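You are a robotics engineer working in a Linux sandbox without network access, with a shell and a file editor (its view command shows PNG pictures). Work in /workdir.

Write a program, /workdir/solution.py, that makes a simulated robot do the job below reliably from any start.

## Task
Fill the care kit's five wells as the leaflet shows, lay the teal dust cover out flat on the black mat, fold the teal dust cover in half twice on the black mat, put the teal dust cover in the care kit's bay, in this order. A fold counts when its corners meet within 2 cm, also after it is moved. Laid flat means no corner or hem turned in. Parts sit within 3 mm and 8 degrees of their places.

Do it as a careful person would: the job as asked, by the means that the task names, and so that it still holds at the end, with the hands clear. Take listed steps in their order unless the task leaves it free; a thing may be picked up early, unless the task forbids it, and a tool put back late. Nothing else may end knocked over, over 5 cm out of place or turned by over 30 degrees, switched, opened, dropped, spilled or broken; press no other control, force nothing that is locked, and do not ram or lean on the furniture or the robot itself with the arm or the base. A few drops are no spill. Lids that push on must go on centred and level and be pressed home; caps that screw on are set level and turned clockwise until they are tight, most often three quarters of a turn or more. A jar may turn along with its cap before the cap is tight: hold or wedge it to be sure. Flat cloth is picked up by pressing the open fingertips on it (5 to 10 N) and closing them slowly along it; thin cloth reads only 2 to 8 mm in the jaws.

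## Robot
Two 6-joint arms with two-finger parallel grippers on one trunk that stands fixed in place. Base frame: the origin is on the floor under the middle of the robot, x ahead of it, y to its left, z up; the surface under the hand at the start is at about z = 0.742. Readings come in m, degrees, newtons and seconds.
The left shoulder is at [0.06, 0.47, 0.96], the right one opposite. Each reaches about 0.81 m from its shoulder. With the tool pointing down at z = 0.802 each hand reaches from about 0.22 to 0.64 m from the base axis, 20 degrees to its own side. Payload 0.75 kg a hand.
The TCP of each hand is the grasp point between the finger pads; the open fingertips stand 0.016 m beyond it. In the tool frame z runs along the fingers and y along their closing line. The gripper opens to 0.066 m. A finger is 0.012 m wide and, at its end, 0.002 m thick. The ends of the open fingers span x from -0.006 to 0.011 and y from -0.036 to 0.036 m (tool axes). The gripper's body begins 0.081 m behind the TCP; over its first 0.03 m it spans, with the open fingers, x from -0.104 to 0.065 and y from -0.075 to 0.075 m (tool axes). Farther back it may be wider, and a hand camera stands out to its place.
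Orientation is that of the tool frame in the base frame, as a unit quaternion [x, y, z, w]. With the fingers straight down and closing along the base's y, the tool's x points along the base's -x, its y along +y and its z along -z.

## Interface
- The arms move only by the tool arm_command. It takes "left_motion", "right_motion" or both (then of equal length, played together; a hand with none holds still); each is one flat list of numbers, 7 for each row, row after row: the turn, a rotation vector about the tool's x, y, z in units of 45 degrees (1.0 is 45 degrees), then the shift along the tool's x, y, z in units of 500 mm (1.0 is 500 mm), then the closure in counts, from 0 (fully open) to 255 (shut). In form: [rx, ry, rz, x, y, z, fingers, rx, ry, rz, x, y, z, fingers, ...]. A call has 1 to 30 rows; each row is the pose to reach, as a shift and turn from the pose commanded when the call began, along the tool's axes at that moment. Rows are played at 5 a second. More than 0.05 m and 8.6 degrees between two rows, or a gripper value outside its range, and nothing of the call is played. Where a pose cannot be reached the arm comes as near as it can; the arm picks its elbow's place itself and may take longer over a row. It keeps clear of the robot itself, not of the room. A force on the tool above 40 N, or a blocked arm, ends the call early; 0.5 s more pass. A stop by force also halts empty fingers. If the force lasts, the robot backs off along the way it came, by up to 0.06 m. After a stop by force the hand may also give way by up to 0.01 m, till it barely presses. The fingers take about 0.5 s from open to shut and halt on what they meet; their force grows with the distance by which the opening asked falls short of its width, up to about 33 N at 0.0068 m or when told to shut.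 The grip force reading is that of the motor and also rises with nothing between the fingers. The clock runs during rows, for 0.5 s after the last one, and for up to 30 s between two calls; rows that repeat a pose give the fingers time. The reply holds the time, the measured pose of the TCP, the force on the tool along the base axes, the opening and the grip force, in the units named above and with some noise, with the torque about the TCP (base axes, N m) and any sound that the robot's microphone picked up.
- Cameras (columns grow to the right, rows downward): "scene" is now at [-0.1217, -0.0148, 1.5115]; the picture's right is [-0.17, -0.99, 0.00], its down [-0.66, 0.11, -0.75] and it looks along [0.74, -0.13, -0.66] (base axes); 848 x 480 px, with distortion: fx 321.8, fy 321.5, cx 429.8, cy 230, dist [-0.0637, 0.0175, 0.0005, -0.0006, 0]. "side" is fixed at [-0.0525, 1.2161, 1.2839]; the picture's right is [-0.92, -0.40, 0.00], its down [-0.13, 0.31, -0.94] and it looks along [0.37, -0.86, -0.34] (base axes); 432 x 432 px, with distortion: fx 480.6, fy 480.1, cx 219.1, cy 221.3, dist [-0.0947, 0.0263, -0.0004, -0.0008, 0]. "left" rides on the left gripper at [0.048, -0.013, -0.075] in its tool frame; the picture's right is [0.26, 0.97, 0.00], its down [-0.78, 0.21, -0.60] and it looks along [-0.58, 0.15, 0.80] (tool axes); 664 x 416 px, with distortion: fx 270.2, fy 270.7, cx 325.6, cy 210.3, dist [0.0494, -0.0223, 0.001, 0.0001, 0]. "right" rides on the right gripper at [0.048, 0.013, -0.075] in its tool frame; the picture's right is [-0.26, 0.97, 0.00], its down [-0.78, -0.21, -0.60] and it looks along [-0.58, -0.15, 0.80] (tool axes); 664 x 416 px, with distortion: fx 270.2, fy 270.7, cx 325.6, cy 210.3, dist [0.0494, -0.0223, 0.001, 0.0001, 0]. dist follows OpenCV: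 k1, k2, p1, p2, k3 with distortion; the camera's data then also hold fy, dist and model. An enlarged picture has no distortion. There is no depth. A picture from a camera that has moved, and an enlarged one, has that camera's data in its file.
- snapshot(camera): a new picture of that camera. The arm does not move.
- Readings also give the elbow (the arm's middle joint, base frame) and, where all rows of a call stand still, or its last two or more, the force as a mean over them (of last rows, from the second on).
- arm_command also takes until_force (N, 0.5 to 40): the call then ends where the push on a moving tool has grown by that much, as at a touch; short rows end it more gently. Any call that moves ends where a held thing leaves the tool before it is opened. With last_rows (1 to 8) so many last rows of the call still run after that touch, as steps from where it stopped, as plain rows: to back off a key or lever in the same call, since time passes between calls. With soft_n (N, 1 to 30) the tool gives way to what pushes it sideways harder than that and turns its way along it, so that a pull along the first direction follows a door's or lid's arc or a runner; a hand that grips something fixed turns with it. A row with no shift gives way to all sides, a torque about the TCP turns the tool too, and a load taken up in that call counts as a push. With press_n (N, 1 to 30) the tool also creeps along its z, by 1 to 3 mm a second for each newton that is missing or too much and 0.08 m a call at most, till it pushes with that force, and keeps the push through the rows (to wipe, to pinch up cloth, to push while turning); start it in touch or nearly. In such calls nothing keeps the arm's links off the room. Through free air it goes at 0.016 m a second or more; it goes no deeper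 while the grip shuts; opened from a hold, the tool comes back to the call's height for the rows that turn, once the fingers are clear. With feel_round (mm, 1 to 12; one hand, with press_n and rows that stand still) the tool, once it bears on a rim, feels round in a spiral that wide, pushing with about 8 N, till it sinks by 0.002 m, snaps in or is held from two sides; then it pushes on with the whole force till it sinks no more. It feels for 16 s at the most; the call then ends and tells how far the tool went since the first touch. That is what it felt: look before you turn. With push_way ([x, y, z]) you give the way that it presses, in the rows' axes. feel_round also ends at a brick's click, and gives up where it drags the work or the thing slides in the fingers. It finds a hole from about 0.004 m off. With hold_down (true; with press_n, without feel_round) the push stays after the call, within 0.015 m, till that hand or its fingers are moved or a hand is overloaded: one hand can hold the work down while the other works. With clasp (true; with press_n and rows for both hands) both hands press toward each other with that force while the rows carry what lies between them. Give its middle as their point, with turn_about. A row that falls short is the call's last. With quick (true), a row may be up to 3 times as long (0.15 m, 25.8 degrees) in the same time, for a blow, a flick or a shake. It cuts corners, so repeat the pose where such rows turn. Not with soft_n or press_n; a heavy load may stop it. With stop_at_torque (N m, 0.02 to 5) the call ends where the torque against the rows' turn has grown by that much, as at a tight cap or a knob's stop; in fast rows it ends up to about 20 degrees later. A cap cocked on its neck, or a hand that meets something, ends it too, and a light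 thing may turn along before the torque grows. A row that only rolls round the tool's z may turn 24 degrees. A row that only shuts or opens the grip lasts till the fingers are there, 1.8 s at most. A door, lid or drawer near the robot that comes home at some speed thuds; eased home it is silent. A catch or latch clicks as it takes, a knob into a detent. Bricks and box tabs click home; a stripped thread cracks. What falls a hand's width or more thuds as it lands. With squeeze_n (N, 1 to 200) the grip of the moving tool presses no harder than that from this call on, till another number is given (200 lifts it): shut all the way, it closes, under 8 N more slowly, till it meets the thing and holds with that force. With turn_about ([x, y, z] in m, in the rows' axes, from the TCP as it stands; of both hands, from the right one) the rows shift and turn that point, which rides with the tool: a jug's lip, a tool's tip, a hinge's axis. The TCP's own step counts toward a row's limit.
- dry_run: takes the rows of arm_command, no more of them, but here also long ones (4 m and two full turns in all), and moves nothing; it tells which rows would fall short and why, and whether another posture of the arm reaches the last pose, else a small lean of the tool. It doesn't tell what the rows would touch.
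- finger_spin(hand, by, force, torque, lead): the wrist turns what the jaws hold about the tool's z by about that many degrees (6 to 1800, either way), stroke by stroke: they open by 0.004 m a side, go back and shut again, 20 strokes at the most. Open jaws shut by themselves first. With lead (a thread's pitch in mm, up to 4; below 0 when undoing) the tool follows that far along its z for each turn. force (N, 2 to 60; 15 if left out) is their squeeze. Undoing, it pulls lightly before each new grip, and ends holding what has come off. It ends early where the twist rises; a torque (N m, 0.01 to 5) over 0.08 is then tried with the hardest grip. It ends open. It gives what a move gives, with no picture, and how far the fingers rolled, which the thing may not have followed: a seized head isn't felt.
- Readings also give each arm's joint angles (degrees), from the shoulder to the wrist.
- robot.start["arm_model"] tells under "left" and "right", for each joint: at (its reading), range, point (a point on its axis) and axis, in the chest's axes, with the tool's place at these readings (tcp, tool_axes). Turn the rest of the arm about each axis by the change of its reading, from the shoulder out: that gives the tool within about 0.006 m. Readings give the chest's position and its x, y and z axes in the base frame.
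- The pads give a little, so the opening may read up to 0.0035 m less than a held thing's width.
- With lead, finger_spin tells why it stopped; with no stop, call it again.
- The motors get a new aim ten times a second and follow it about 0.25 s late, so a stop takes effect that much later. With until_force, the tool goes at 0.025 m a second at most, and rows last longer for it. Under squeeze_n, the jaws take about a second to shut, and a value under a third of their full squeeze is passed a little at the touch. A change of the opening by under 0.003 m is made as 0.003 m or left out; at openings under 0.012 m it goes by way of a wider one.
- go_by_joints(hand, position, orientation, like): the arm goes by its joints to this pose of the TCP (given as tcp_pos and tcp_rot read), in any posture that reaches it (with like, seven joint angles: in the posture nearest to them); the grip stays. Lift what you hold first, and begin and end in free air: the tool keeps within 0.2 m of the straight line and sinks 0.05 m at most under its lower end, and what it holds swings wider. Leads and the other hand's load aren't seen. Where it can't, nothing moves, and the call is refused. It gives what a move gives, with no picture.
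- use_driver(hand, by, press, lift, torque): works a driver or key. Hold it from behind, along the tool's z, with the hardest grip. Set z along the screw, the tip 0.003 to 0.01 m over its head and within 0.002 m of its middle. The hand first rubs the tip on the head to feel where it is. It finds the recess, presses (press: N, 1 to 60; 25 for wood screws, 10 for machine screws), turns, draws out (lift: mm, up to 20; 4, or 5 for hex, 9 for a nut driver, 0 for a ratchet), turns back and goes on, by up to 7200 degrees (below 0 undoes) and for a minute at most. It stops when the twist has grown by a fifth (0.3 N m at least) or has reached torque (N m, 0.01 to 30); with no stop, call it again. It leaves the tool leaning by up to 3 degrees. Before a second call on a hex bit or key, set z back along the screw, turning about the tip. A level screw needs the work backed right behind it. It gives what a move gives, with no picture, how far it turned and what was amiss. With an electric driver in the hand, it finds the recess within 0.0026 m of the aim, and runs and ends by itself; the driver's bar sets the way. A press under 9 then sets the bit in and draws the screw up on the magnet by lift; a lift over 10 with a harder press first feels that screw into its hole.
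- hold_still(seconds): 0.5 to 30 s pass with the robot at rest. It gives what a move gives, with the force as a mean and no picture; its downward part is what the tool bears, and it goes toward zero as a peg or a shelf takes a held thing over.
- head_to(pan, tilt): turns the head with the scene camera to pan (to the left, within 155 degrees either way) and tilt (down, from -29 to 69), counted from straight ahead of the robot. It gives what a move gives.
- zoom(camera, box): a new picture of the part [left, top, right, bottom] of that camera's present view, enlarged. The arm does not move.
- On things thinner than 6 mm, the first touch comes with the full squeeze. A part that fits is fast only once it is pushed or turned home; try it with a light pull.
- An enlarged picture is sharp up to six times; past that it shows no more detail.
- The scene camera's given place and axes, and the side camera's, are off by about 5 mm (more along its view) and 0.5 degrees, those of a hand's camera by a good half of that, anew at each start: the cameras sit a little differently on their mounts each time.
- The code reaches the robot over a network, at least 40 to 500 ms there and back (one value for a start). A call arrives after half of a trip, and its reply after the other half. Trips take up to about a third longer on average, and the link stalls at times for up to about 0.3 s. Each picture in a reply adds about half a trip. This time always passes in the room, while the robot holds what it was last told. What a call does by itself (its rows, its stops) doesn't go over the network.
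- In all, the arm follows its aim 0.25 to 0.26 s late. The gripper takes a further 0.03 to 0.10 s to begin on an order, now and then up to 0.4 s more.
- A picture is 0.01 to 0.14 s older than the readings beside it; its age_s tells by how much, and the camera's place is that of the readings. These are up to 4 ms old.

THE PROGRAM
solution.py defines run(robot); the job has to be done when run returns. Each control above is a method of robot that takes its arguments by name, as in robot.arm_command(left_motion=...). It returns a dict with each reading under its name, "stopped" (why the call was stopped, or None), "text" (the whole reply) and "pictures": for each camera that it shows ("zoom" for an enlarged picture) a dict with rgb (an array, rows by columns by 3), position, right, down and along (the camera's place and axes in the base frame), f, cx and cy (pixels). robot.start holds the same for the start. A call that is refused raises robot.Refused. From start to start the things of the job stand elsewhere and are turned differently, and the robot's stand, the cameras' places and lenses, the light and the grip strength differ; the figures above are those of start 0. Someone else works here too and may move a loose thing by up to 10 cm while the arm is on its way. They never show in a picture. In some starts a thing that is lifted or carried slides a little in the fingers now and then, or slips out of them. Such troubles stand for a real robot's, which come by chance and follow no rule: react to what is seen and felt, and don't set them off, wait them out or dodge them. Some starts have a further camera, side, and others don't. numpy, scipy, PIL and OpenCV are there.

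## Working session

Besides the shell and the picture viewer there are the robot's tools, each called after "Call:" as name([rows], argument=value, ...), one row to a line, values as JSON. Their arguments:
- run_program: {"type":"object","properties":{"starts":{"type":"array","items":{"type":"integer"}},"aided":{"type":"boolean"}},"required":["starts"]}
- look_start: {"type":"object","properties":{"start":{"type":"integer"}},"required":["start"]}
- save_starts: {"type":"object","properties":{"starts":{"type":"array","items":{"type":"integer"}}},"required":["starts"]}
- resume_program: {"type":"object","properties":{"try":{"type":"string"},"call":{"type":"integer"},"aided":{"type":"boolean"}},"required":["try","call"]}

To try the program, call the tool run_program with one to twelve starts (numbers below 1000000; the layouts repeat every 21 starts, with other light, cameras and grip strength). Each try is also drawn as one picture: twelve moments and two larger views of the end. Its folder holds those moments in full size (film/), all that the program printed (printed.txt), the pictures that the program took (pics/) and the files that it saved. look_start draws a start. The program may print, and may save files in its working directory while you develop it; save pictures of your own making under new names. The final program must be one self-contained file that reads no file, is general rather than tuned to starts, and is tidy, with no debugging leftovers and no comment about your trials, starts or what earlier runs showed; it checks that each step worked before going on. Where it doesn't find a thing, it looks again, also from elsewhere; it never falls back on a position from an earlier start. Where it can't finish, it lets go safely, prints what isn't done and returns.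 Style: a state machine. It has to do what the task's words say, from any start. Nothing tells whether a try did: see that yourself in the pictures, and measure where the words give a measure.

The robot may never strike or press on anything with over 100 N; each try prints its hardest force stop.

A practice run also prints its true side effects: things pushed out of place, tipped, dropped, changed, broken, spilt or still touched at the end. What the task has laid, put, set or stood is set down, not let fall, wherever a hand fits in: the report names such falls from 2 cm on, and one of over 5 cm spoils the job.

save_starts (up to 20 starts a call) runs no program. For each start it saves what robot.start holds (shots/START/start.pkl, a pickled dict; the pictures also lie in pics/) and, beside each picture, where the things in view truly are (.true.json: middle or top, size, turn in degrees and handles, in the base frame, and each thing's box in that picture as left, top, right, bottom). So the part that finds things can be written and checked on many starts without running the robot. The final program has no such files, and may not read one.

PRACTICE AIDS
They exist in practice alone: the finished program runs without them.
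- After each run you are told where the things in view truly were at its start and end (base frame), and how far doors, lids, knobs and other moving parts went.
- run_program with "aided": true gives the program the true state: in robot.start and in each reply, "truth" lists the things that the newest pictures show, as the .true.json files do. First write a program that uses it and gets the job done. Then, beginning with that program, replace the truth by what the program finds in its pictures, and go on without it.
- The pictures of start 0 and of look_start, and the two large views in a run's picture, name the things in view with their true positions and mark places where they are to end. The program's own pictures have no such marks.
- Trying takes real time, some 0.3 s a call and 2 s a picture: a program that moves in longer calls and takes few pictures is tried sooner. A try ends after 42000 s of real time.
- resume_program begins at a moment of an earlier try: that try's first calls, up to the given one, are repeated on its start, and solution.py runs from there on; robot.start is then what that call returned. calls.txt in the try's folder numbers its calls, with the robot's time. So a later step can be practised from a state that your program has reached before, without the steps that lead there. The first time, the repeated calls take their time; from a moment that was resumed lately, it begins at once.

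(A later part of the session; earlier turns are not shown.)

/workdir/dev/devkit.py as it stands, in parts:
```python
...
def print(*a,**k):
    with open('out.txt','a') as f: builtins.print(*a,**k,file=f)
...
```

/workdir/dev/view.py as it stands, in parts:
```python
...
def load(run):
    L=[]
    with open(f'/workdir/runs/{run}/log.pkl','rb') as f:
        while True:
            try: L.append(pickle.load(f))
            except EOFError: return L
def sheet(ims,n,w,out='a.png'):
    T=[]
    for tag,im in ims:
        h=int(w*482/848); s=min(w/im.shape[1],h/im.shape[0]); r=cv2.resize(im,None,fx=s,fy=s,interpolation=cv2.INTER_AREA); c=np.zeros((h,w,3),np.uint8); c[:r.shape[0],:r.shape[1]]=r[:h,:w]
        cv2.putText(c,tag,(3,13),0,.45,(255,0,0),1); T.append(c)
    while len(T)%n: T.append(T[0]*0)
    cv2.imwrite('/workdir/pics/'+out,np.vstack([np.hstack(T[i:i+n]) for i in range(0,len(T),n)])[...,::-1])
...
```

View /workdir/pics/a.png

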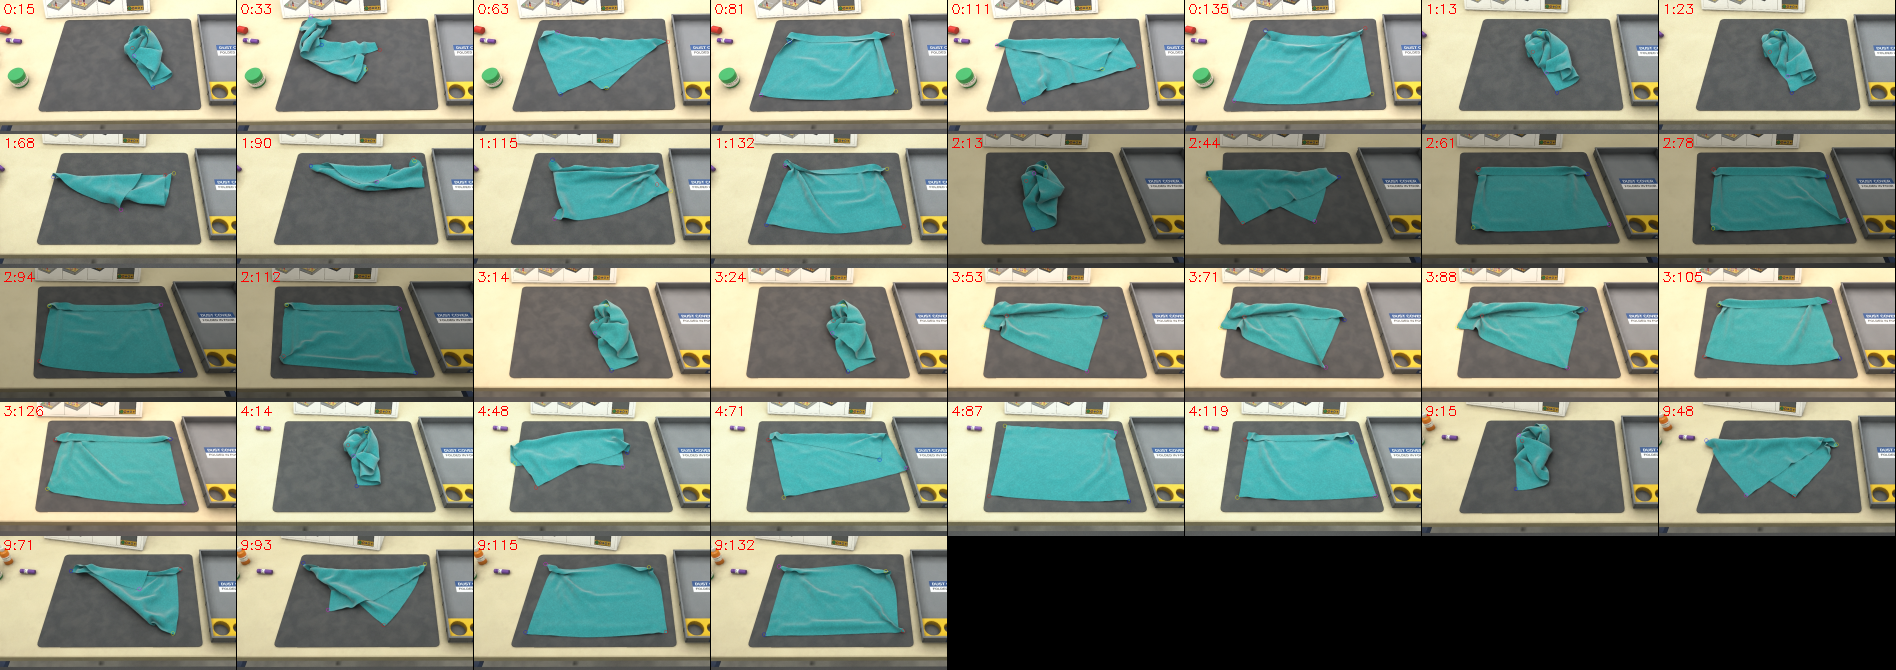

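```bash
cd /workdir; cd runs; for d in 097_start*; do grep -h -E '^F (flat|strip|near|eye|under|shut|tail|top|mat)' $d/out.txt | sed "s/^/${d#097_start} /" ; done | cut -c1-150 | head -120; grep -h "side effects" 097_start{7,13,1}/*.txt | head
```

```text
0 F flat z [ 1  7  1 14] sides [304 425 313 435]
0 F strip   near [6 3 2] far [4 5 1] z [-4 -6  2  1] [2.3, 2.1]
0 F near    [[8, 1, -4], [2, -3, -6], [442, -20, 2], [437, -25, 1]] -guess [ 4. -4.]
0 F eye     [[10, -14, -4], [5, -16, -6]] tip [-35.  50.] [2.1, 56.3]
0 F under   [[25, 28, 42], [24, 30, 28]] tip [-20.  19.] [2.1, 58.8]
0 F shut    [[24, 15, 36], [20, 11, 27]] tip [-14.   5.] [2.1, 0.0]
0 F flat z [ 6 16  2  5] sides [310 417 309 436]
0 F strip   near [-16 -29  15] far [-12  15   0] z [ -1 -16   1   1] [2.9, 2.1]
0 F near    [[1, -29, -1], [17, 0, -17], [436, -26, 2], [448, -40, 1]] -guess [-2. 10.]
0 F eye     [[-8, -38, -1], [10, -9, -17]] tip [-34.  50.] [2.7, 57.5]
0 F under   [[0, 11, 25], [24, 18, 7]] tip [-21.  20.] [2.7, 57.5]
0 F shut    [[-4, 5, 9], [0, 22, -9]] tip [-14.   6.] [2.7, 2.7]
1 F flat z [1 1 2 1] sides [315 431 312 436]
1 F strip   near [0 4 1] far [-2 18  0] z [-7 -8  1  1] [2.2, 2.2]
1 F near    [[4, 0, -7], [4, -3, -9], [438, -10, 2], [440, -27, 1]] -guess [ 4. -3.]
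1 F eye     [[7, -13, -8], [7, -16, -9]] tip [-35.  46.] [2.2, 58.3]
1 F under   [[19, 28, 37], [22, 24, 29]] tip [-20.  19.] [2.2, 58.3]
1 F shut    [[21, 14, 34], [17, 12, 27]] tip [-15.   4.] [2.2, 1.7]
1 F flat z [1 1 1 1] sides [314 413 308 438]
1 F strip   near [-3 -8  3] far [-1 17 -4] z [ -9 -12   1   5] [3.6, 1.9]
1 F near    [[5, -13, -9], [8, -3, -12], [441, 1, 1], [442, -15, 6]] -guess [-7. -8.]
1 F eye     [[-5, -28, -10], [1, -13, -13]] tip [-35.  49.] [2.9, 57.8]
1 F under   [[10, 11, 38], [23, 21, 45]] tip [-21.  19.] [2.9, 57.8]
1 F shut    [[20, 4, 26], [30, 12, 35]] tip [-14.   6.] [2.9, 2.6]
10 F flat z [ 5 13  2  7] sides [306 424 311 436]
10 F strip   near [ 0  2 11] far [-2 13  2] z [ -1 -12   3   1] [2.0, 2.0]
10 F near    [[5, 0, -1], [4, -3, -12], [436, -1, 3], [439, -15, 1]] -guess [ 2. -3.]
10 F eye     [[4, -15, -3], [4, -17, -14]] tip [-34.  51.] [2.0, 58.1]
10 F under   [[23, 26, 17], [23, 13, 7]] tip [-22.  19.] [2.0, 58.1]
10 F shut    [[19, 14, 29], [9, -3, 6]] tip [-14.   4.] [2.0, 1.0]
12 F flat z [1 4 1 4] sides [316 410 311 437]
12 F strip   near [-14 -25   9] far [-9 19 -9] z [-12 -21   2  11] [4.0, 2.2]
12 F near    [[3, -29, -13], [18, -3, -21], [437, 1, 2], [446, -18, 10]] -guess [-14.  -9.]
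12 F eye     [[-7, -41, -13], [9, -12, -22]] tip [-35.  46.] [2.7, 59.1]
12 F under   [[-1, 15, 20], [20, 17, -10]] tip [-22.  20.] [2.7, 59.1]
12 F shut    [[-1, 9, 12], [10, 3, -1]] tip [-15.   5.] [2.7, 1.8]
12 F flat z [1 3 4 8] sides [312 416 307 438]
12 F strip   near [4 5 5] far [6 0 3] z [ -6 -11   4   1] [2.5, 2.4]
12 F near    [[7, -3, -6], [2, -8, -11], [442, 2, 5], [438, 1, 1]] -guess [-4. -3.]
12 F eye     [[4, -15, -6], [0, -19, -11]] tip [-36.  49.] [2.5, 59.1]
12 F under   [[24, 27, 41], [11, 11, 5]] tip [-24.  20.] [2.5, 59.1]
12 F shut    [[18, 12, 34], [6, -6, 4]] tip [-15.   4.] [2.5, 2.0]
13 F flat z [1 1 1 5] sides [312 421 313 437]
13 F strip   near [7 6 2] far [6 0 2] z [-7 -9  3  1] [2.1, 2.3]
13 F near    [[10, 0, -7], [3, -6, -9], [445, -3, 3], [438, -4, 1]] -guess [-2. -4.]
13 F eye     [[9, -13, -7], [2, -19, -9]] tip [-34.  48.] [2.3, 58.2]
13 F under   [[23, 23, 17], [20, 17, 17]] tip [-20.  20.] [2.3, 58.2]
13 F shut    [[10, 6, 16], [-6, 15, 2]] tip [-14.   2.] [2.3, 0.0]
13 F flat z [7 1 7 8] sides [313 424 312 434]
13 F flat z [7 2 7 8] sides [310 433 268 436]
13 F strip   near [ 3  3 13] far [ 4 10  4] z [  3 -10   5   1] [2.1, 2.3]
13 F near    [[8, -2, 3], [5, -6, -9], [442, 13, 5], [438, 4, 1]] -guess [ -4. -19.]
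13 F eye     [[10, -17, 3], [7, -21, -10]] tip [-35.  51.] [2.1, 58.5]
13 F under   [[26, 20, 28], [22, 23, 26]] tip [-21.  20.] [2.1, 58.5]
13 F shut    [[77, -53, 3], [16, 7, 22]] tip [-14.   3.] [2.1, 0.5]
16 F flat z [9 1 7 2] sides [304 421 314 431]
16 F strip   near [0 6 4] far [ 0 14  1] z [5 1 7 6] [2.4, 2.2]
16 F near    [[6, -3, 5], [7, -7, 1], [438, -10, 7], [438, -26, 5]] -guess [ 1. -4.]
16 F eye     [[6, -17, 5], [6, -22, 0]] tip [-34.  47.] [2.2, 58.3]
16 F under   [[26, 11, 24], [35, 11, 21]] tip [-25.  19.] [2.2, 58.3]
16 F shut    [[15, -1, 19], [19, -2, 15]] tip [-14.   5.] [2.2, 0.0]
2 F flat z [ 1 14  1  5] sides [307 419 309 437]
2 F strip   near [-5  5  6] far [-3  3  3] z [-13 -19   4   1] [2.2, 2.0]
2 F near    [[2, -4, -13], [7, -7, -20], [433, -3, 4], [436, -6, 1]] -guess [-1. -1.]
2 F eye     [[0, -16, -13], [5, -19, -20]] tip [-35.  49.] [2.5, 58.0]
2 F under   [[21, 5, 1], [13, 35, -11]] tip [-25.  18.] [2.5, 58.0]
2 F shut    [[7, -10, 1], [-3, 20, -13]] tip [-15.   4.] [2.5, 0.0]
3 F flat z [ 3 18  1 14] sides [304 418 300 435]
3 F flat z [ 3 20  1 15] sides [306 422 299 438]
3 F strip   near [-8  5 10] far [-4 19  0] z [ -6 -16   1   1] [2.3, 2.3]
3 F near    [[2, -2, -6], [10, -7, -16], [436, -7, 1], [440, -25, 1]] -guess [ 2. -2.]
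3 F eye     [[0, -14, -6], [9, -19, -17]] tip [-33.  46.] [2.3, 58.7]
3 F under   [[23, 26, 15], [26, 13, 4]] tip [-23.  18.] [2.3, 58.7]
3 F shut    [[13, 15, 24], [20, -7, 4]] tip [-14.   3.] [2.3, 1.4]
4 F flat z [ 8 16  1  9] sides [301 405 310 434]
4 F strip   near [-26  -1  17] far [-8 12  0] z [  1 -16   1   1] [2.7, 1.9]
4 F near    [[-1, -13, 1], [27, -10, -16], [435, -4, 1], [443, -17, 1]] -guess [-6. -8.]
4 F eye     [[-6, -29, -1], [25, -23, -16]] tip [-34.  48.] [2.7, 56.4]
4 F under   [[15, 5, 44], [45, 5, 4]] tip [-26.  20.] [2.7, 58.9]
4 F shut    [[10, 8, 21], [21, 18, -1]] tip [-14.   4.] [2.7, 1.4]
6 F flat z [ 1  9  1 11] sides [306 420 309 436]
6 F strip   near [ 2 -1  6] far [ 4 13  0] z [ -7 -13   1   1] [2.3, 2.2]
6 F near    [[7, -4, -7], [3, -4, -13], [439, -13, 1], [437, -25, 1]] -guess [ 2. -2.]
6 F eye     [[7, -17, -8], [4, -17, -13]] tip [-34.  48.] [2.3, 57.5]
6 F under   [[26, 17, 15], [20, 12, 10]] tip [-24.  20.] [2.3, 57.5]
6 F shut    [[11, -3, 8], [4, -6, 3]] tip [-13.   3.] [2.3, 0.0]
7 F flat z [ 8 17  1  1] sides [304 422 312 431]
7 F strip   near [-2  7 28] far [  5 -11  -1] z [  8 -20   2   3] [2.2, 9.4]
7 F near    [[11, -2, 8], [12, -9, -20], [442, -16, 2], [438, -6, 3]] -guess [-3. -1.]
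7 F eye     [[6, -14, 9], [8, -20, -20]] tip [-33.  48.] [2.2, 58.6]
7 F under   [[30, 33, 30], [31, 16, 1]] tip [-23.  20.] [2.2, 58.6]
7 F shut    [[28, -1, 44], [19, 2, 0]] tip [-15.   3.] [2.2, 0.0]
7 F flat z [ 5 17  1  1] sides [294 427 294 436]
7 F strip   near [-13  17  17] far [-4  9 -2] z [ -3 -20   1   3] [2.3, 1.8]
7 F near    [[1, -1, -2], [14, -17, -20], [434, -9, 1], [439, -18, 4]] -guess [-0. -1.]
7 F eye     [[-1, -12, -3], [12, -29, -20]] tip [-35.  50.] [2.2, 57.8]
7 F under   [[21, 29, 19], [20, 14, 9]] tip [-23.  21.] [2.2, 57.8]
7 F shut    [[22, 12, 30], [17, -7, 2]] tip [-14.   4.] [2.2, 0.0]
```

```bash
cd /workdir/runs; for d in 097_start*; do grep -h -E '^(F (ridge|half|hanging|strip)|CYCLE)' $d/out.txt | sed "s/^/${d#097_start} /" ; done | sed 's/along.*z /z /' | cut -c1-110 | head -100; grep -l -i leaflet 097_start*/*.txt | head -20
```

```text
0 CYCLE 0.05
0 F ridge  across [-137, 133, -135, 126] z [ 1  7  1 17] [2.1, 1.9] [0, 0]
0 F half   across [-92, 90, -89, 86] z [1 1 1 9] [2.1, 1.9] [0, 0]
0 F hanging near [ 3 20  1] far [ 2 14 -7] z [39 38 34 41] [2.1, 1.9]
0 F strip   near [6 3 2] far [4 5 1] z [-4 -6  2  1] [2.3, 2.1]
0 CYCLE 0.026
0 F ridge  across [-118, 146, -133, 134] z [ 5 17  1  4] [2.7, 2.1] [0, 0]
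0 F half   across [-73, 111, -91, 90] z [4 9 3 1] [2.7, 2.1] [0, 0]
0 F hanging near [-15  43  20] far [-8 23 -1] z [51 31 37 38] [2.7, 2.1]
0 F strip   near [-16 -29  15] far [-12  15   0] z [ -1 -16   1   1] [2.9, 2.1]
0 CYCLE 0.05
1 CYCLE 0.026
1 F ridge  across [-136, 136, -135, 138] z [1 1 2 1] [2.4, 1.9] [0, 0]
1 F half   across [-92, 93, -91, 91] z [1 1 1 1] [2.4, 1.9] [0, 0]
1 F hanging near [-1 20  1] far [-1 10  0] z [34 33 33 33] [2.2, 1.9]
1 F strip   near [0 4 1] far [-2 18  0] z [-7 -8  1  1] [2.2, 2.2]
1 CYCLE 0.05
1 F ridge  across [-123, 130, -134, 139] z [1 1 1 3] [2.9, 1.9] [0, 0]
1 F half   across [-79, 93, -94, 98] z [1 1 1 1] [2.9, 1.9] [0, 0]
1 F hanging near [-3  3  7] far [7 4 2] z [42 35 31 29] [2.6, 1.9]
1 F strip   near [-3 -8  3] far [-1 17 -4] z [ -9 -12   1   5] [3.6, 1.9]
1 CYCLE 0.026
10 CYCLE 0.026
10 F ridge  across [-134, 129, -134, 134] z [ 5 17  3 11] [2.0, 2.0] [0, 0]
10 F half   across [-92, 96, -96, 99] z [5 9 1 1] [2.0, 2.0] [0, 0]
10 F hanging near [ 0 23 -6] far [-1 13 -4] z [38 44 33 37] [2.0, 2.0]
10 F strip   near [ 0  2 11] far [-2 13  2] z [ -1 -12   3   1] [2.0, 2.0]
10 CYCLE 0.05
12 CYCLE 0.05
12 F ridge  across [-124, 142, -134, 136] z [1 4 1 3] [11.3, 2.1] [0, 0]
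12 F half   across [-77, 100, -95, 96] z [1 1 1 2] [11.3, 2.1] [0, 0]
12 F hanging near [-16  23  21] far [ 1 13  3] z [57 36 31 28] [2.6, 2.1]
12 F strip   near [-14 -25   9] far [-9 19 -9] z [-12 -21   2  11] [4.0, 2.2]
12 CYCLE 0.026
12 F ridge  across [-135, 135, -133, 135] z [1 7 4 2] [2.5, 2.4] [0, 0]
12 F half   across [-92, 91, -90, 82] z [1 1 2 1] [2.5, 2.4] [0, 0]
12 F hanging near [ 4 24  2] far [ 4 10  1] z [42 40 35 34] [2.5, 2.3]
12 F strip   near [4 5 5] far [6 0 3] z [ -6 -11   4   1] [2.5, 2.4]
12 CYCLE 0.05
13 CYCLE 0.026
13 F ridge  across [-134, 135, -138, 137] z [1 1 1 2] [2.3, 2.6] [0, 0]
13 F half   across [-89, 92, -99, 96] z [1 1 2 1] [2.3, 2.6] [0, 0]
13 F hanging near [ 3 15 -2] far [4 6 5] z [39 41 35 30] [2.3, 2.3]
13 F strip   near [7 6 2] far [6 0 2] z [-7 -9  3  1] [2.1, 2.3]
13 CYCLE 0.05
13 CYCLE 0.026
13 F ridge  across [-120, 119, -135, 133] z [ 7  1  7 12] [2.3, 2.1] [0, 0]
13 F half   across [-72, 72, -93, 94] z [3 1 3 4] [2.3, 2.1] [0, 0]
13 F hanging near [-4 31  9] far [ 1 21 -3] z [58 49 29 32] [2.1, 2.1]
13 F strip   near [ 3  3 13] far [ 4 10  4] z [  3 -10   5   1] [2.1, 2.3]
13 CYCLE 0.05
16 CYCLE 0.026
16 F ridge  across [-132, 133, -134, 134] z [8 0 5 1] [2.4, 2.2] [0, 0]
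16 F half   across [-85, 87, -91, 88] z [1 1 1 1] [2.4, 2.2] [0, 0]
16 F hanging near [-4 22 -1] far [ 0 21 -3] z [43 44 34 37] [2.2, 1.9]
16 F strip   near [0 6 4] far [ 0 14  1] z [5 1 7 6] [2.4, 2.2]
16 CYCLE 0.05
2 CYCLE 0.05
2 F ridge  across [-136, 128, -133, 136] z [ 1 17  1  3] [2.5, 2.0] [10, 0]
2 F half   across [-96, 94, -93, 95] z [1 9 1 3] [2.5, 2.0] [10, 0]
2 F hanging near [-4 12 -3] far [-2 10  6] z [33 36 39 33] [2.5, 2.0]
2 F strip   near [-5  5  6] far [-3  3  3] z [-13 -19   4   1] [2.2, 2.0]
3 CYCLE 0.05
3 CYCLE 0.026
3 F ridge  across [-135, 126, -132, 134] z [ 3 21  1 10] [2.3, 2.3] [0, 0]
3 F half   across [-93, 92, -92, 93] z [ 3 14  1  8] [2.3, 2.3] [0, 0]
3 F hanging near [-9 23 -8] far [-3 16  5] z [38 46 41 36] [2.3, 2.1]
3 F strip   near [-8  5 10] far [-4 19  0] z [ -6 -16   1   1] [2.3, 2.3]
3 CYCLE 0.05
4 CYCLE 0.05
4 F ridge  across [-119, 124, -137, 131] z [ 7 16  1 12] [2.7, 1.9] [0, 0]
4 F half   across [-75, 79, -92, 90] z [ 9 14  1  5] [2.7, 1.9] [0, 0]
4 F hanging near [-27  23   5] far [-11   9  -4] z [51 46 30 34] [2.7, 1.9]
4 F strip   near [-26  -1  17] far [-8 12  0] z [  1 -16   1   1] [2.7, 1.9]
4 CYCLE 0.026
6 CYCLE 0.026
6 F ridge  across [-135, 136, -133, 130] z [ 1  7  1 14] [2.2, 2.0] [0, 0]
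6 F half   across [-91, 94, -86, 89] z [1 2 1 2] [2.2, 2.0] [0, 0]
6 F hanging near [ 7 33  7] far [ 2 16 -5] z [45 38 33 38] [2.2, 2.1]
6 F strip   near [ 2 -1  6] far [ 4 13  0] z [ -7 -13   1   1] [2.3, 2.2]
6 CYCLE 0.05
7 CYCLE 0.026
7 F ridge  across [-136, 125, -123, 138] z [ 8 18  1  1] [2.2, 10.3] [0, 0]
7 F half   across [-94, 96, -80, 95] z [ 8 13  1  1] [2.2, 10.3] [0, 0]
7 F hanging near [ 1 30 -8] far [ 5 15 15] z [34 42 46 31] [2.2, 9.8]
7 F strip   near [-2  7 28] far [  5 -11  -1] z [  8 -20   2   3] [2.2, 9.4]
7 CYCLE 0.05
7 F ridge  across [-136, 114, -134, 134] z [ 6 19  1  1] [2.3, 1.9] [0, 0]
7 F half   across [-90, 86, -90, 88] z [ 6 19  1  1] [2.3, 1.9] [0, 0]
7 F hanging near [-10  20 -16] far [-12   2   1] z [35 51 32 31] [2.2, 1.8]
7 F strip   near [-13  17  17] far [-4  9 -2] z [ -3 -20   1   3] [2.3, 1.8]
7 CYCLE 0.026
9 CYCLE 0.05
```

```bash
cd /workdir/dev; cat view.py; python3 view.py '^strip' 4 470 097_start1 097_start3 097_start12 097_start13 097_start10 097_start16
```

```text
import sys,pickle,glob,re,numpy as np,cv2
def load(run):
    L=[]
    with open(f'/workdir/runs/{run}/log.pkl','rb') as f:
        while True:
            try: L.append(pickle.load(f))
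            except EOFError: return L
def sheet(ims,n,w,out='a.png'):
    T=[]
    for tag,im in ims:
        h=int(w*482/848); s=min(w/im.shape[1],h/im.shape[0]); r=cv2.resize(im,None,fx=s,fy=s,interpolation=cv2.INTER_AREA); c=np.zeros((h,w,3),np.uint8); c[:r.shape[0],:r.shape[1]]=r[:h,:w]
        cv2.putText(c,tag,(3,13),0,.45,(255,0,0),1); T.append(c)
    while len(T)%n: T.append(T[0]*0)
    cv2.imwrite('/workdir/pics/'+out,np.vstack([np.hstack(T[i:i+n]) for i in range(0,len(T),n)])[...,::-1])
if __name__=='__main__':
    pat,n,w=sys.argv[1],int(sys.argv[2]),int(sys.argv[3]); ims=[]
    for run in sys.argv[4:]:
        for e in load(run):
            if re.search(pat,e['tag']): ims.append((f"{run.split('start')[1]}:{e['n']} {e['tag']}",e.get('drawn',e['rgb'])))
    sheet(ims,n,w); print(len(ims))
9
```

View /workdir/pics/a.png

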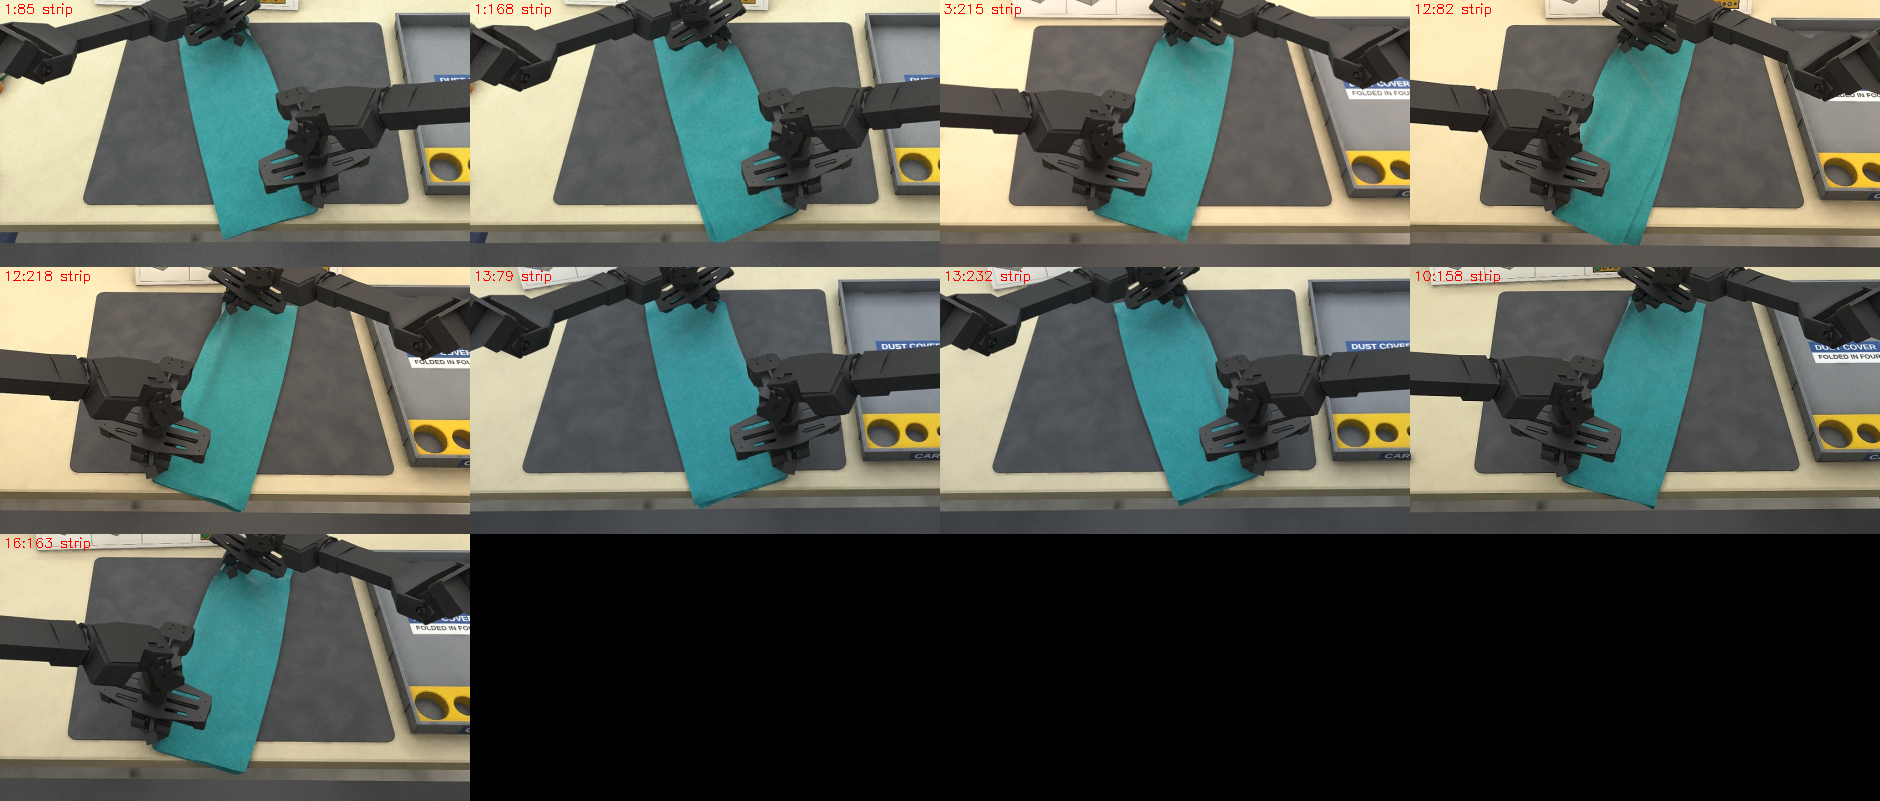

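```bash
cd /workdir; grep -n -E "REACH_UNDER|OVERHANG|STRIP_" dev/old_p8_X.txt | head; sed -n '/def take_corner/,/def fold_twice/p' dev/old_p8_X.txt; python3 - <<'EOF'
import json,glob
for s in (1,7,13,3,10,16):
    for f in glob.glob(f'/workdir/shots/{s}/pics/*.true.json')+glob.glob(f'/workdir/shots/{s}/*.true.json'):
        d=json.load(open(f)); d=d if isinstance(d,list) else d.get('things',d)
        for t in d:
            if 'leaflet' in t['name']: print(s,f[-22:],t.get('centre'),t.get('turn',t.get('yaw')))
EOF
ls runs/097_start7; cd dev; python3 - <<'EOF'
from view import *
for s in (1,7,13):
    last=None
    for e in load(f'097_start{s}'):
        for t in e['truth'] or []:
            if 'leaflet' in t['name']:
                v=(t['centre'],t.get('turn',t.get('yaw')))
                if v!=last: print(s,e['n'],e['tag'],v)
                last=v
EOF
```

```text
5:STRIP_TURN = 12.0  # the strip lies so far off the x axis that only its near corners overhang the table
6:OVERHANG = 0.027
570:        self.along = way(side * STRIP_TURN)
572:        start, turn = (rig["left"].tip + rig["right"].tip)[:2] / 2, side * STRIP_TURN - heading(crease)
573:        goal = [self.mat.centre[0] - TABLE_EDGE - OVERHANG, 0.152 * side] - 0.143 * self.out + (0.016 + length(crease) / 2) * self.along
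    def take_corner(self):
        """One hand keeps its pinch on the crease; the other slips a finger under the two overhanging corners and grips them."""
        rig, name, side, opening = self.rig, self.turner, SIDE[self.turner], 0.05
        holder, aside = rig[OTHER[name]], np.array([0.0, 0.055 * side])
        corner = self.see_corner(holder.tip[:2] - 0.016 * self.along + 0.145 * self.out, -self.along, "near")
        grip = corner + 0.026 * self.along - 0.027 * self.out
        under = np.array([self.mat.centre[0] - TABLE_EDGE - 0.023, grip[1]])
        carry(rig, {holder.name: [tip_pose(holder.tip, rot(at(self.along, 0.0) * side * math.radians(16)) @ holder.pose[1])]})
        travel(rig, {name: flat_pose(at(under + aside, MAT_Z + 0.03), flat_axes(side, -110, 50), opening)}, self.blocks, opening)
        hook("eye", self, name, "eye")
        for direction in range(-106, -130, -4):
            axes, low = flat_axes(side, direction, 50), MAT_Z - 0.015
            way_in = rig.trace({name: [flat_pose(at(spot, z), axes, opening) for spot, z in (
                (under + aside, MAT_Z + 0.02), (under + aside, low), (under, low), ((under + grip) / 2, MAT_Z - 0.004),
                (grip, MAT_Z + 0.002))]}, 0.05, 36)
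            if rig.allows(name, way_in[name]):
                break
        hook("note", "direction", direction)
        if not rig.follow(way_in):
            raise Trouble(f"the hand was stopped at the table's edge: {rig.stopped}")
        hook("eye", self, name, "under")
        rig.move({name: [flat_pose(at(grip, MAT_Z + 0.004), axes, 0.0)]}, 0.03, opening=0.0)
        rig.jaws([name], 0.0)
        hook("eye", self, name, "shut")
        if not holds(rig[name]):
            raise Slip("the fingers missed the dust cover's corners")
        return "fold_twice"

    def fold_twice(self):
calls.txt
ckpt_106.pkl
ckpt_120.pkl
ckpt_123.pkl
ckpt_126.pkl
ckpt_132.pkl
ckpt_144.pkl
ckpt_154.pkl
ckpt_16.pkl
ckpt_163.pkl
ckpt_17.pkl
ckpt_170.pkl
ckpt_178.pkl
ckpt_180.pkl
ckpt_188.pkl
ckpt_190.pkl
ckpt_206.pkl
ckpt_22.pkl
ckpt_220.pkl
ckpt_223.pkl
ckpt_226.pkl
ckpt_232.pkl
ckpt_246.pkl
ckpt_25.pkl
ckpt_250.pkl
ckpt_256.pkl
ckpt_259.pkl
ckpt_265.pkl
ckpt_279.pkl
ckpt_289.pkl
ckpt_31.pkl
ckpt_39.pkl
ckpt_46.pkl
ckpt_53.pkl
ckpt_63.pkl
ckpt_70.pkl
ckpt_78.pkl
ckpt_80.pkl
ckpt_88.pkl
ckpt_90.pkl
film
film.png
joints.pkl
log.pkl
out.txt
pics
printed.txt
solution.py
1 23 tail ([0.819, 0.191, 0.873], -93.0)
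7 26 tail ([0.842, -0.039, 0.873], -101.0)
13 24 tail ([0.825, 0.293, 0.873], -77.0)
```

```bash
cd /workdir; grep -n -A3 "STATE fold_twice" runs/097_start1/out.txt | head; sed -n '/def fold_twice/,/def stow/p' dev/old_p8_X.txt | head -40; grep -n -E "RAISING|LANDING" dev/old_p8_X.txt | head -3; grep -n zoom runs/097_start1/calls.txt | sed -n 8,20p; ls runs/097_start1/pics | head -40 | tr '\n' ' '
```

```text
74:== STATE fold_twice 99 t 236
75-TROUBLE the dust cover does not lie as it should
76-== END recover 101 239.7
77-CYCLE 0.05
--
140:== STATE fold_twice 182 t 438
141-TROUBLE the dust cover does not lie as it should
142-== END recover 184 441.4
143-CYCLE 0.026
    def fold_twice(self):
        """Both hands turn the strip's near half over like a page, and set its corners on the far ones."""
        rig, name, side, along, out = self.rig, self.turner, SIDE[self.turner], self.along, self.out
        turner, holder = rig[name], rig[OTHER[name]]
        start, azimuth, direction = holder.tip[:2], azimuth_of(holder.pose[1]), side * heading(turner.pose[1][:, 2])
        apart = (turner.tip[:2] - start) @ out

        def turn_page(steps, speed):
            paths = {holder.name: [], name: []}
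            for spot, rise, share in steps:
                lean = rot(at(along, 0.0) * side * math.radians(np.interp(share, [0, 0.5, 1], [16, 35, 12])))
                tip = at(spot, MAT_Z + rise + np.interp(share, [0.7, 1], [0, 0.013]))
                paths[holder.name].append(leaned(holder, tip, lean @ attitude(azimuth - side * min(108, 135 * share)), 0.585))
                axes = flat_axes(side, direction + (-62 - direction) * share, 50 - 5 * share, 180 * share)
                paths[name].append(leaned(turner, at(spot + (apart + 0.004 * share) * out, MAT_Z + rise), axes, 0.585))
            carry(rig, paths, speed)

        turn_page([(start + ahead * along - 0.09 * rise * out, rise, share) for ahead, rise, share in RAISING], 0.1)
        self.tail = self.see_corner(start + 0.285 * along + 0.145 * out, along, "tail")
        goal = self.tail - 0.018 * along - (0.017 + apart) * out
        hook("both", self, name, "top")
        turn_page([(goal + ahead * along, rise, share) for ahead, rise, share in LANDING[:4]], 0.085)
        hook("both", self, name, "hover")
        turn_page([(goal + ahead * along, rise, share) for ahead, rise, share in LANDING[4:]], 0.085)
        hook("both", self, name, "landed")
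        tip, axes = turner.tip, turner.pose[1]
        back = -at(unit(axes[:2, 2]), 0.0)
        rig.move({name: [flat_pose(tip, axes, 0.016)]}, 0.02, opening=0.016)
        rig.move({name: [flat_pose(tip + 0.035 * back, axes, 0.016), flat_pose(tip + 0.05 * back + 0.05 * UP, axes, 0.016)]}, 0.05)
        rig.move({name: [tip_pose(tip + 0.08 * back + 0.14 * UP, flat_axes(side, -70, 65, 110))]})
        let_go(rig, {holder.name: -out}, 0.04)
        return "stow"

    def stow(self):
10:RAISING = ((0.01, 0.035, 0.03), (0.015, 0.11, 0.2), (0.002, 0.245, 0.36))
11:LANDING = ((-0.174, 0.17, 0.55), (-0.124, 0.125, 0.68), (-0.074, 0.078, 0.81), (-0.039, 0.042, 0.92), (-0.018, 0.019, 1.0),
643:        turn_page([(start + ahead * along - 0.09 * rise * out, rise, share) for ahead, rise, share in RAISING], 0.1)
71:71 186.4 s zoom
78:78 202.8 s zoom
80:80 204.7 s zoom
85:85 215.7 s zoom
88:88 219.8 s zoom
101:101 239.9 s zoom
110:110 263.2 s zoom
122:122 288.5 s zoom
127:127 303.9 s zoom
138:138 334.5 s zoom
143:143 350.0 s zoom
154:154 382.6 s zoom
161:161 404.9 s zoom
000_left.json 000_left.png 000_right.json 000_right.png 000_scene.json 000_scene.png 000_side.json 000_side.png 006_scene.json 006_scene.png 007_zoom.json 007_zoom.png 008_scene.json 008_scene.png 017_zoom.json 017_zoom.png 032_zoom.json 032_zoom.png 050_zoom.json 050_zoom.png 059_zoom.json 059_zoom.png 073_zoom.json 073_zoom.png 080_zoom.json 080_zoom.png 094_zoom.json 094_zoom.png 103_zoom.json 103_zoom.png 105_zoom.json 105_zoom.png 108_scene.json 108_scene.png 110_zoom.json 110_zoom.png 113_zoom.json 113_zoom.png 119_left.json 119_left.png 
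```

```bash
cd /workdir/dev; python3 - <<'EOF'
from view import *
import glob,re
ims=[]
for s in (1,12,10,3,0,4):
    calls=[l.split() for l in open(f'/workdir/runs/097_start{s}/calls.txt')]
    fs=sorted(glob.glob(f'/workdir/runs/097_start{s}/pics/*.png'))
    for a,b,c,d in zip(fs,fs[1:],fs[2:],fs[3:]):
        k=[re.sub(r'.*_(\w+).png',r'\1',x) for x in (a,b,c,d)]
        if k[0]==k[1]==k[2]!='zoom' and k[3]=='zoom': ims+= [(f'{s} {x[-14:]}',cv2.imread(x)[...,::-1]) for x in (b,c,d)]
sheet(ims[:18],6,315); print(len(ims))
EOF
```

```text
27
```

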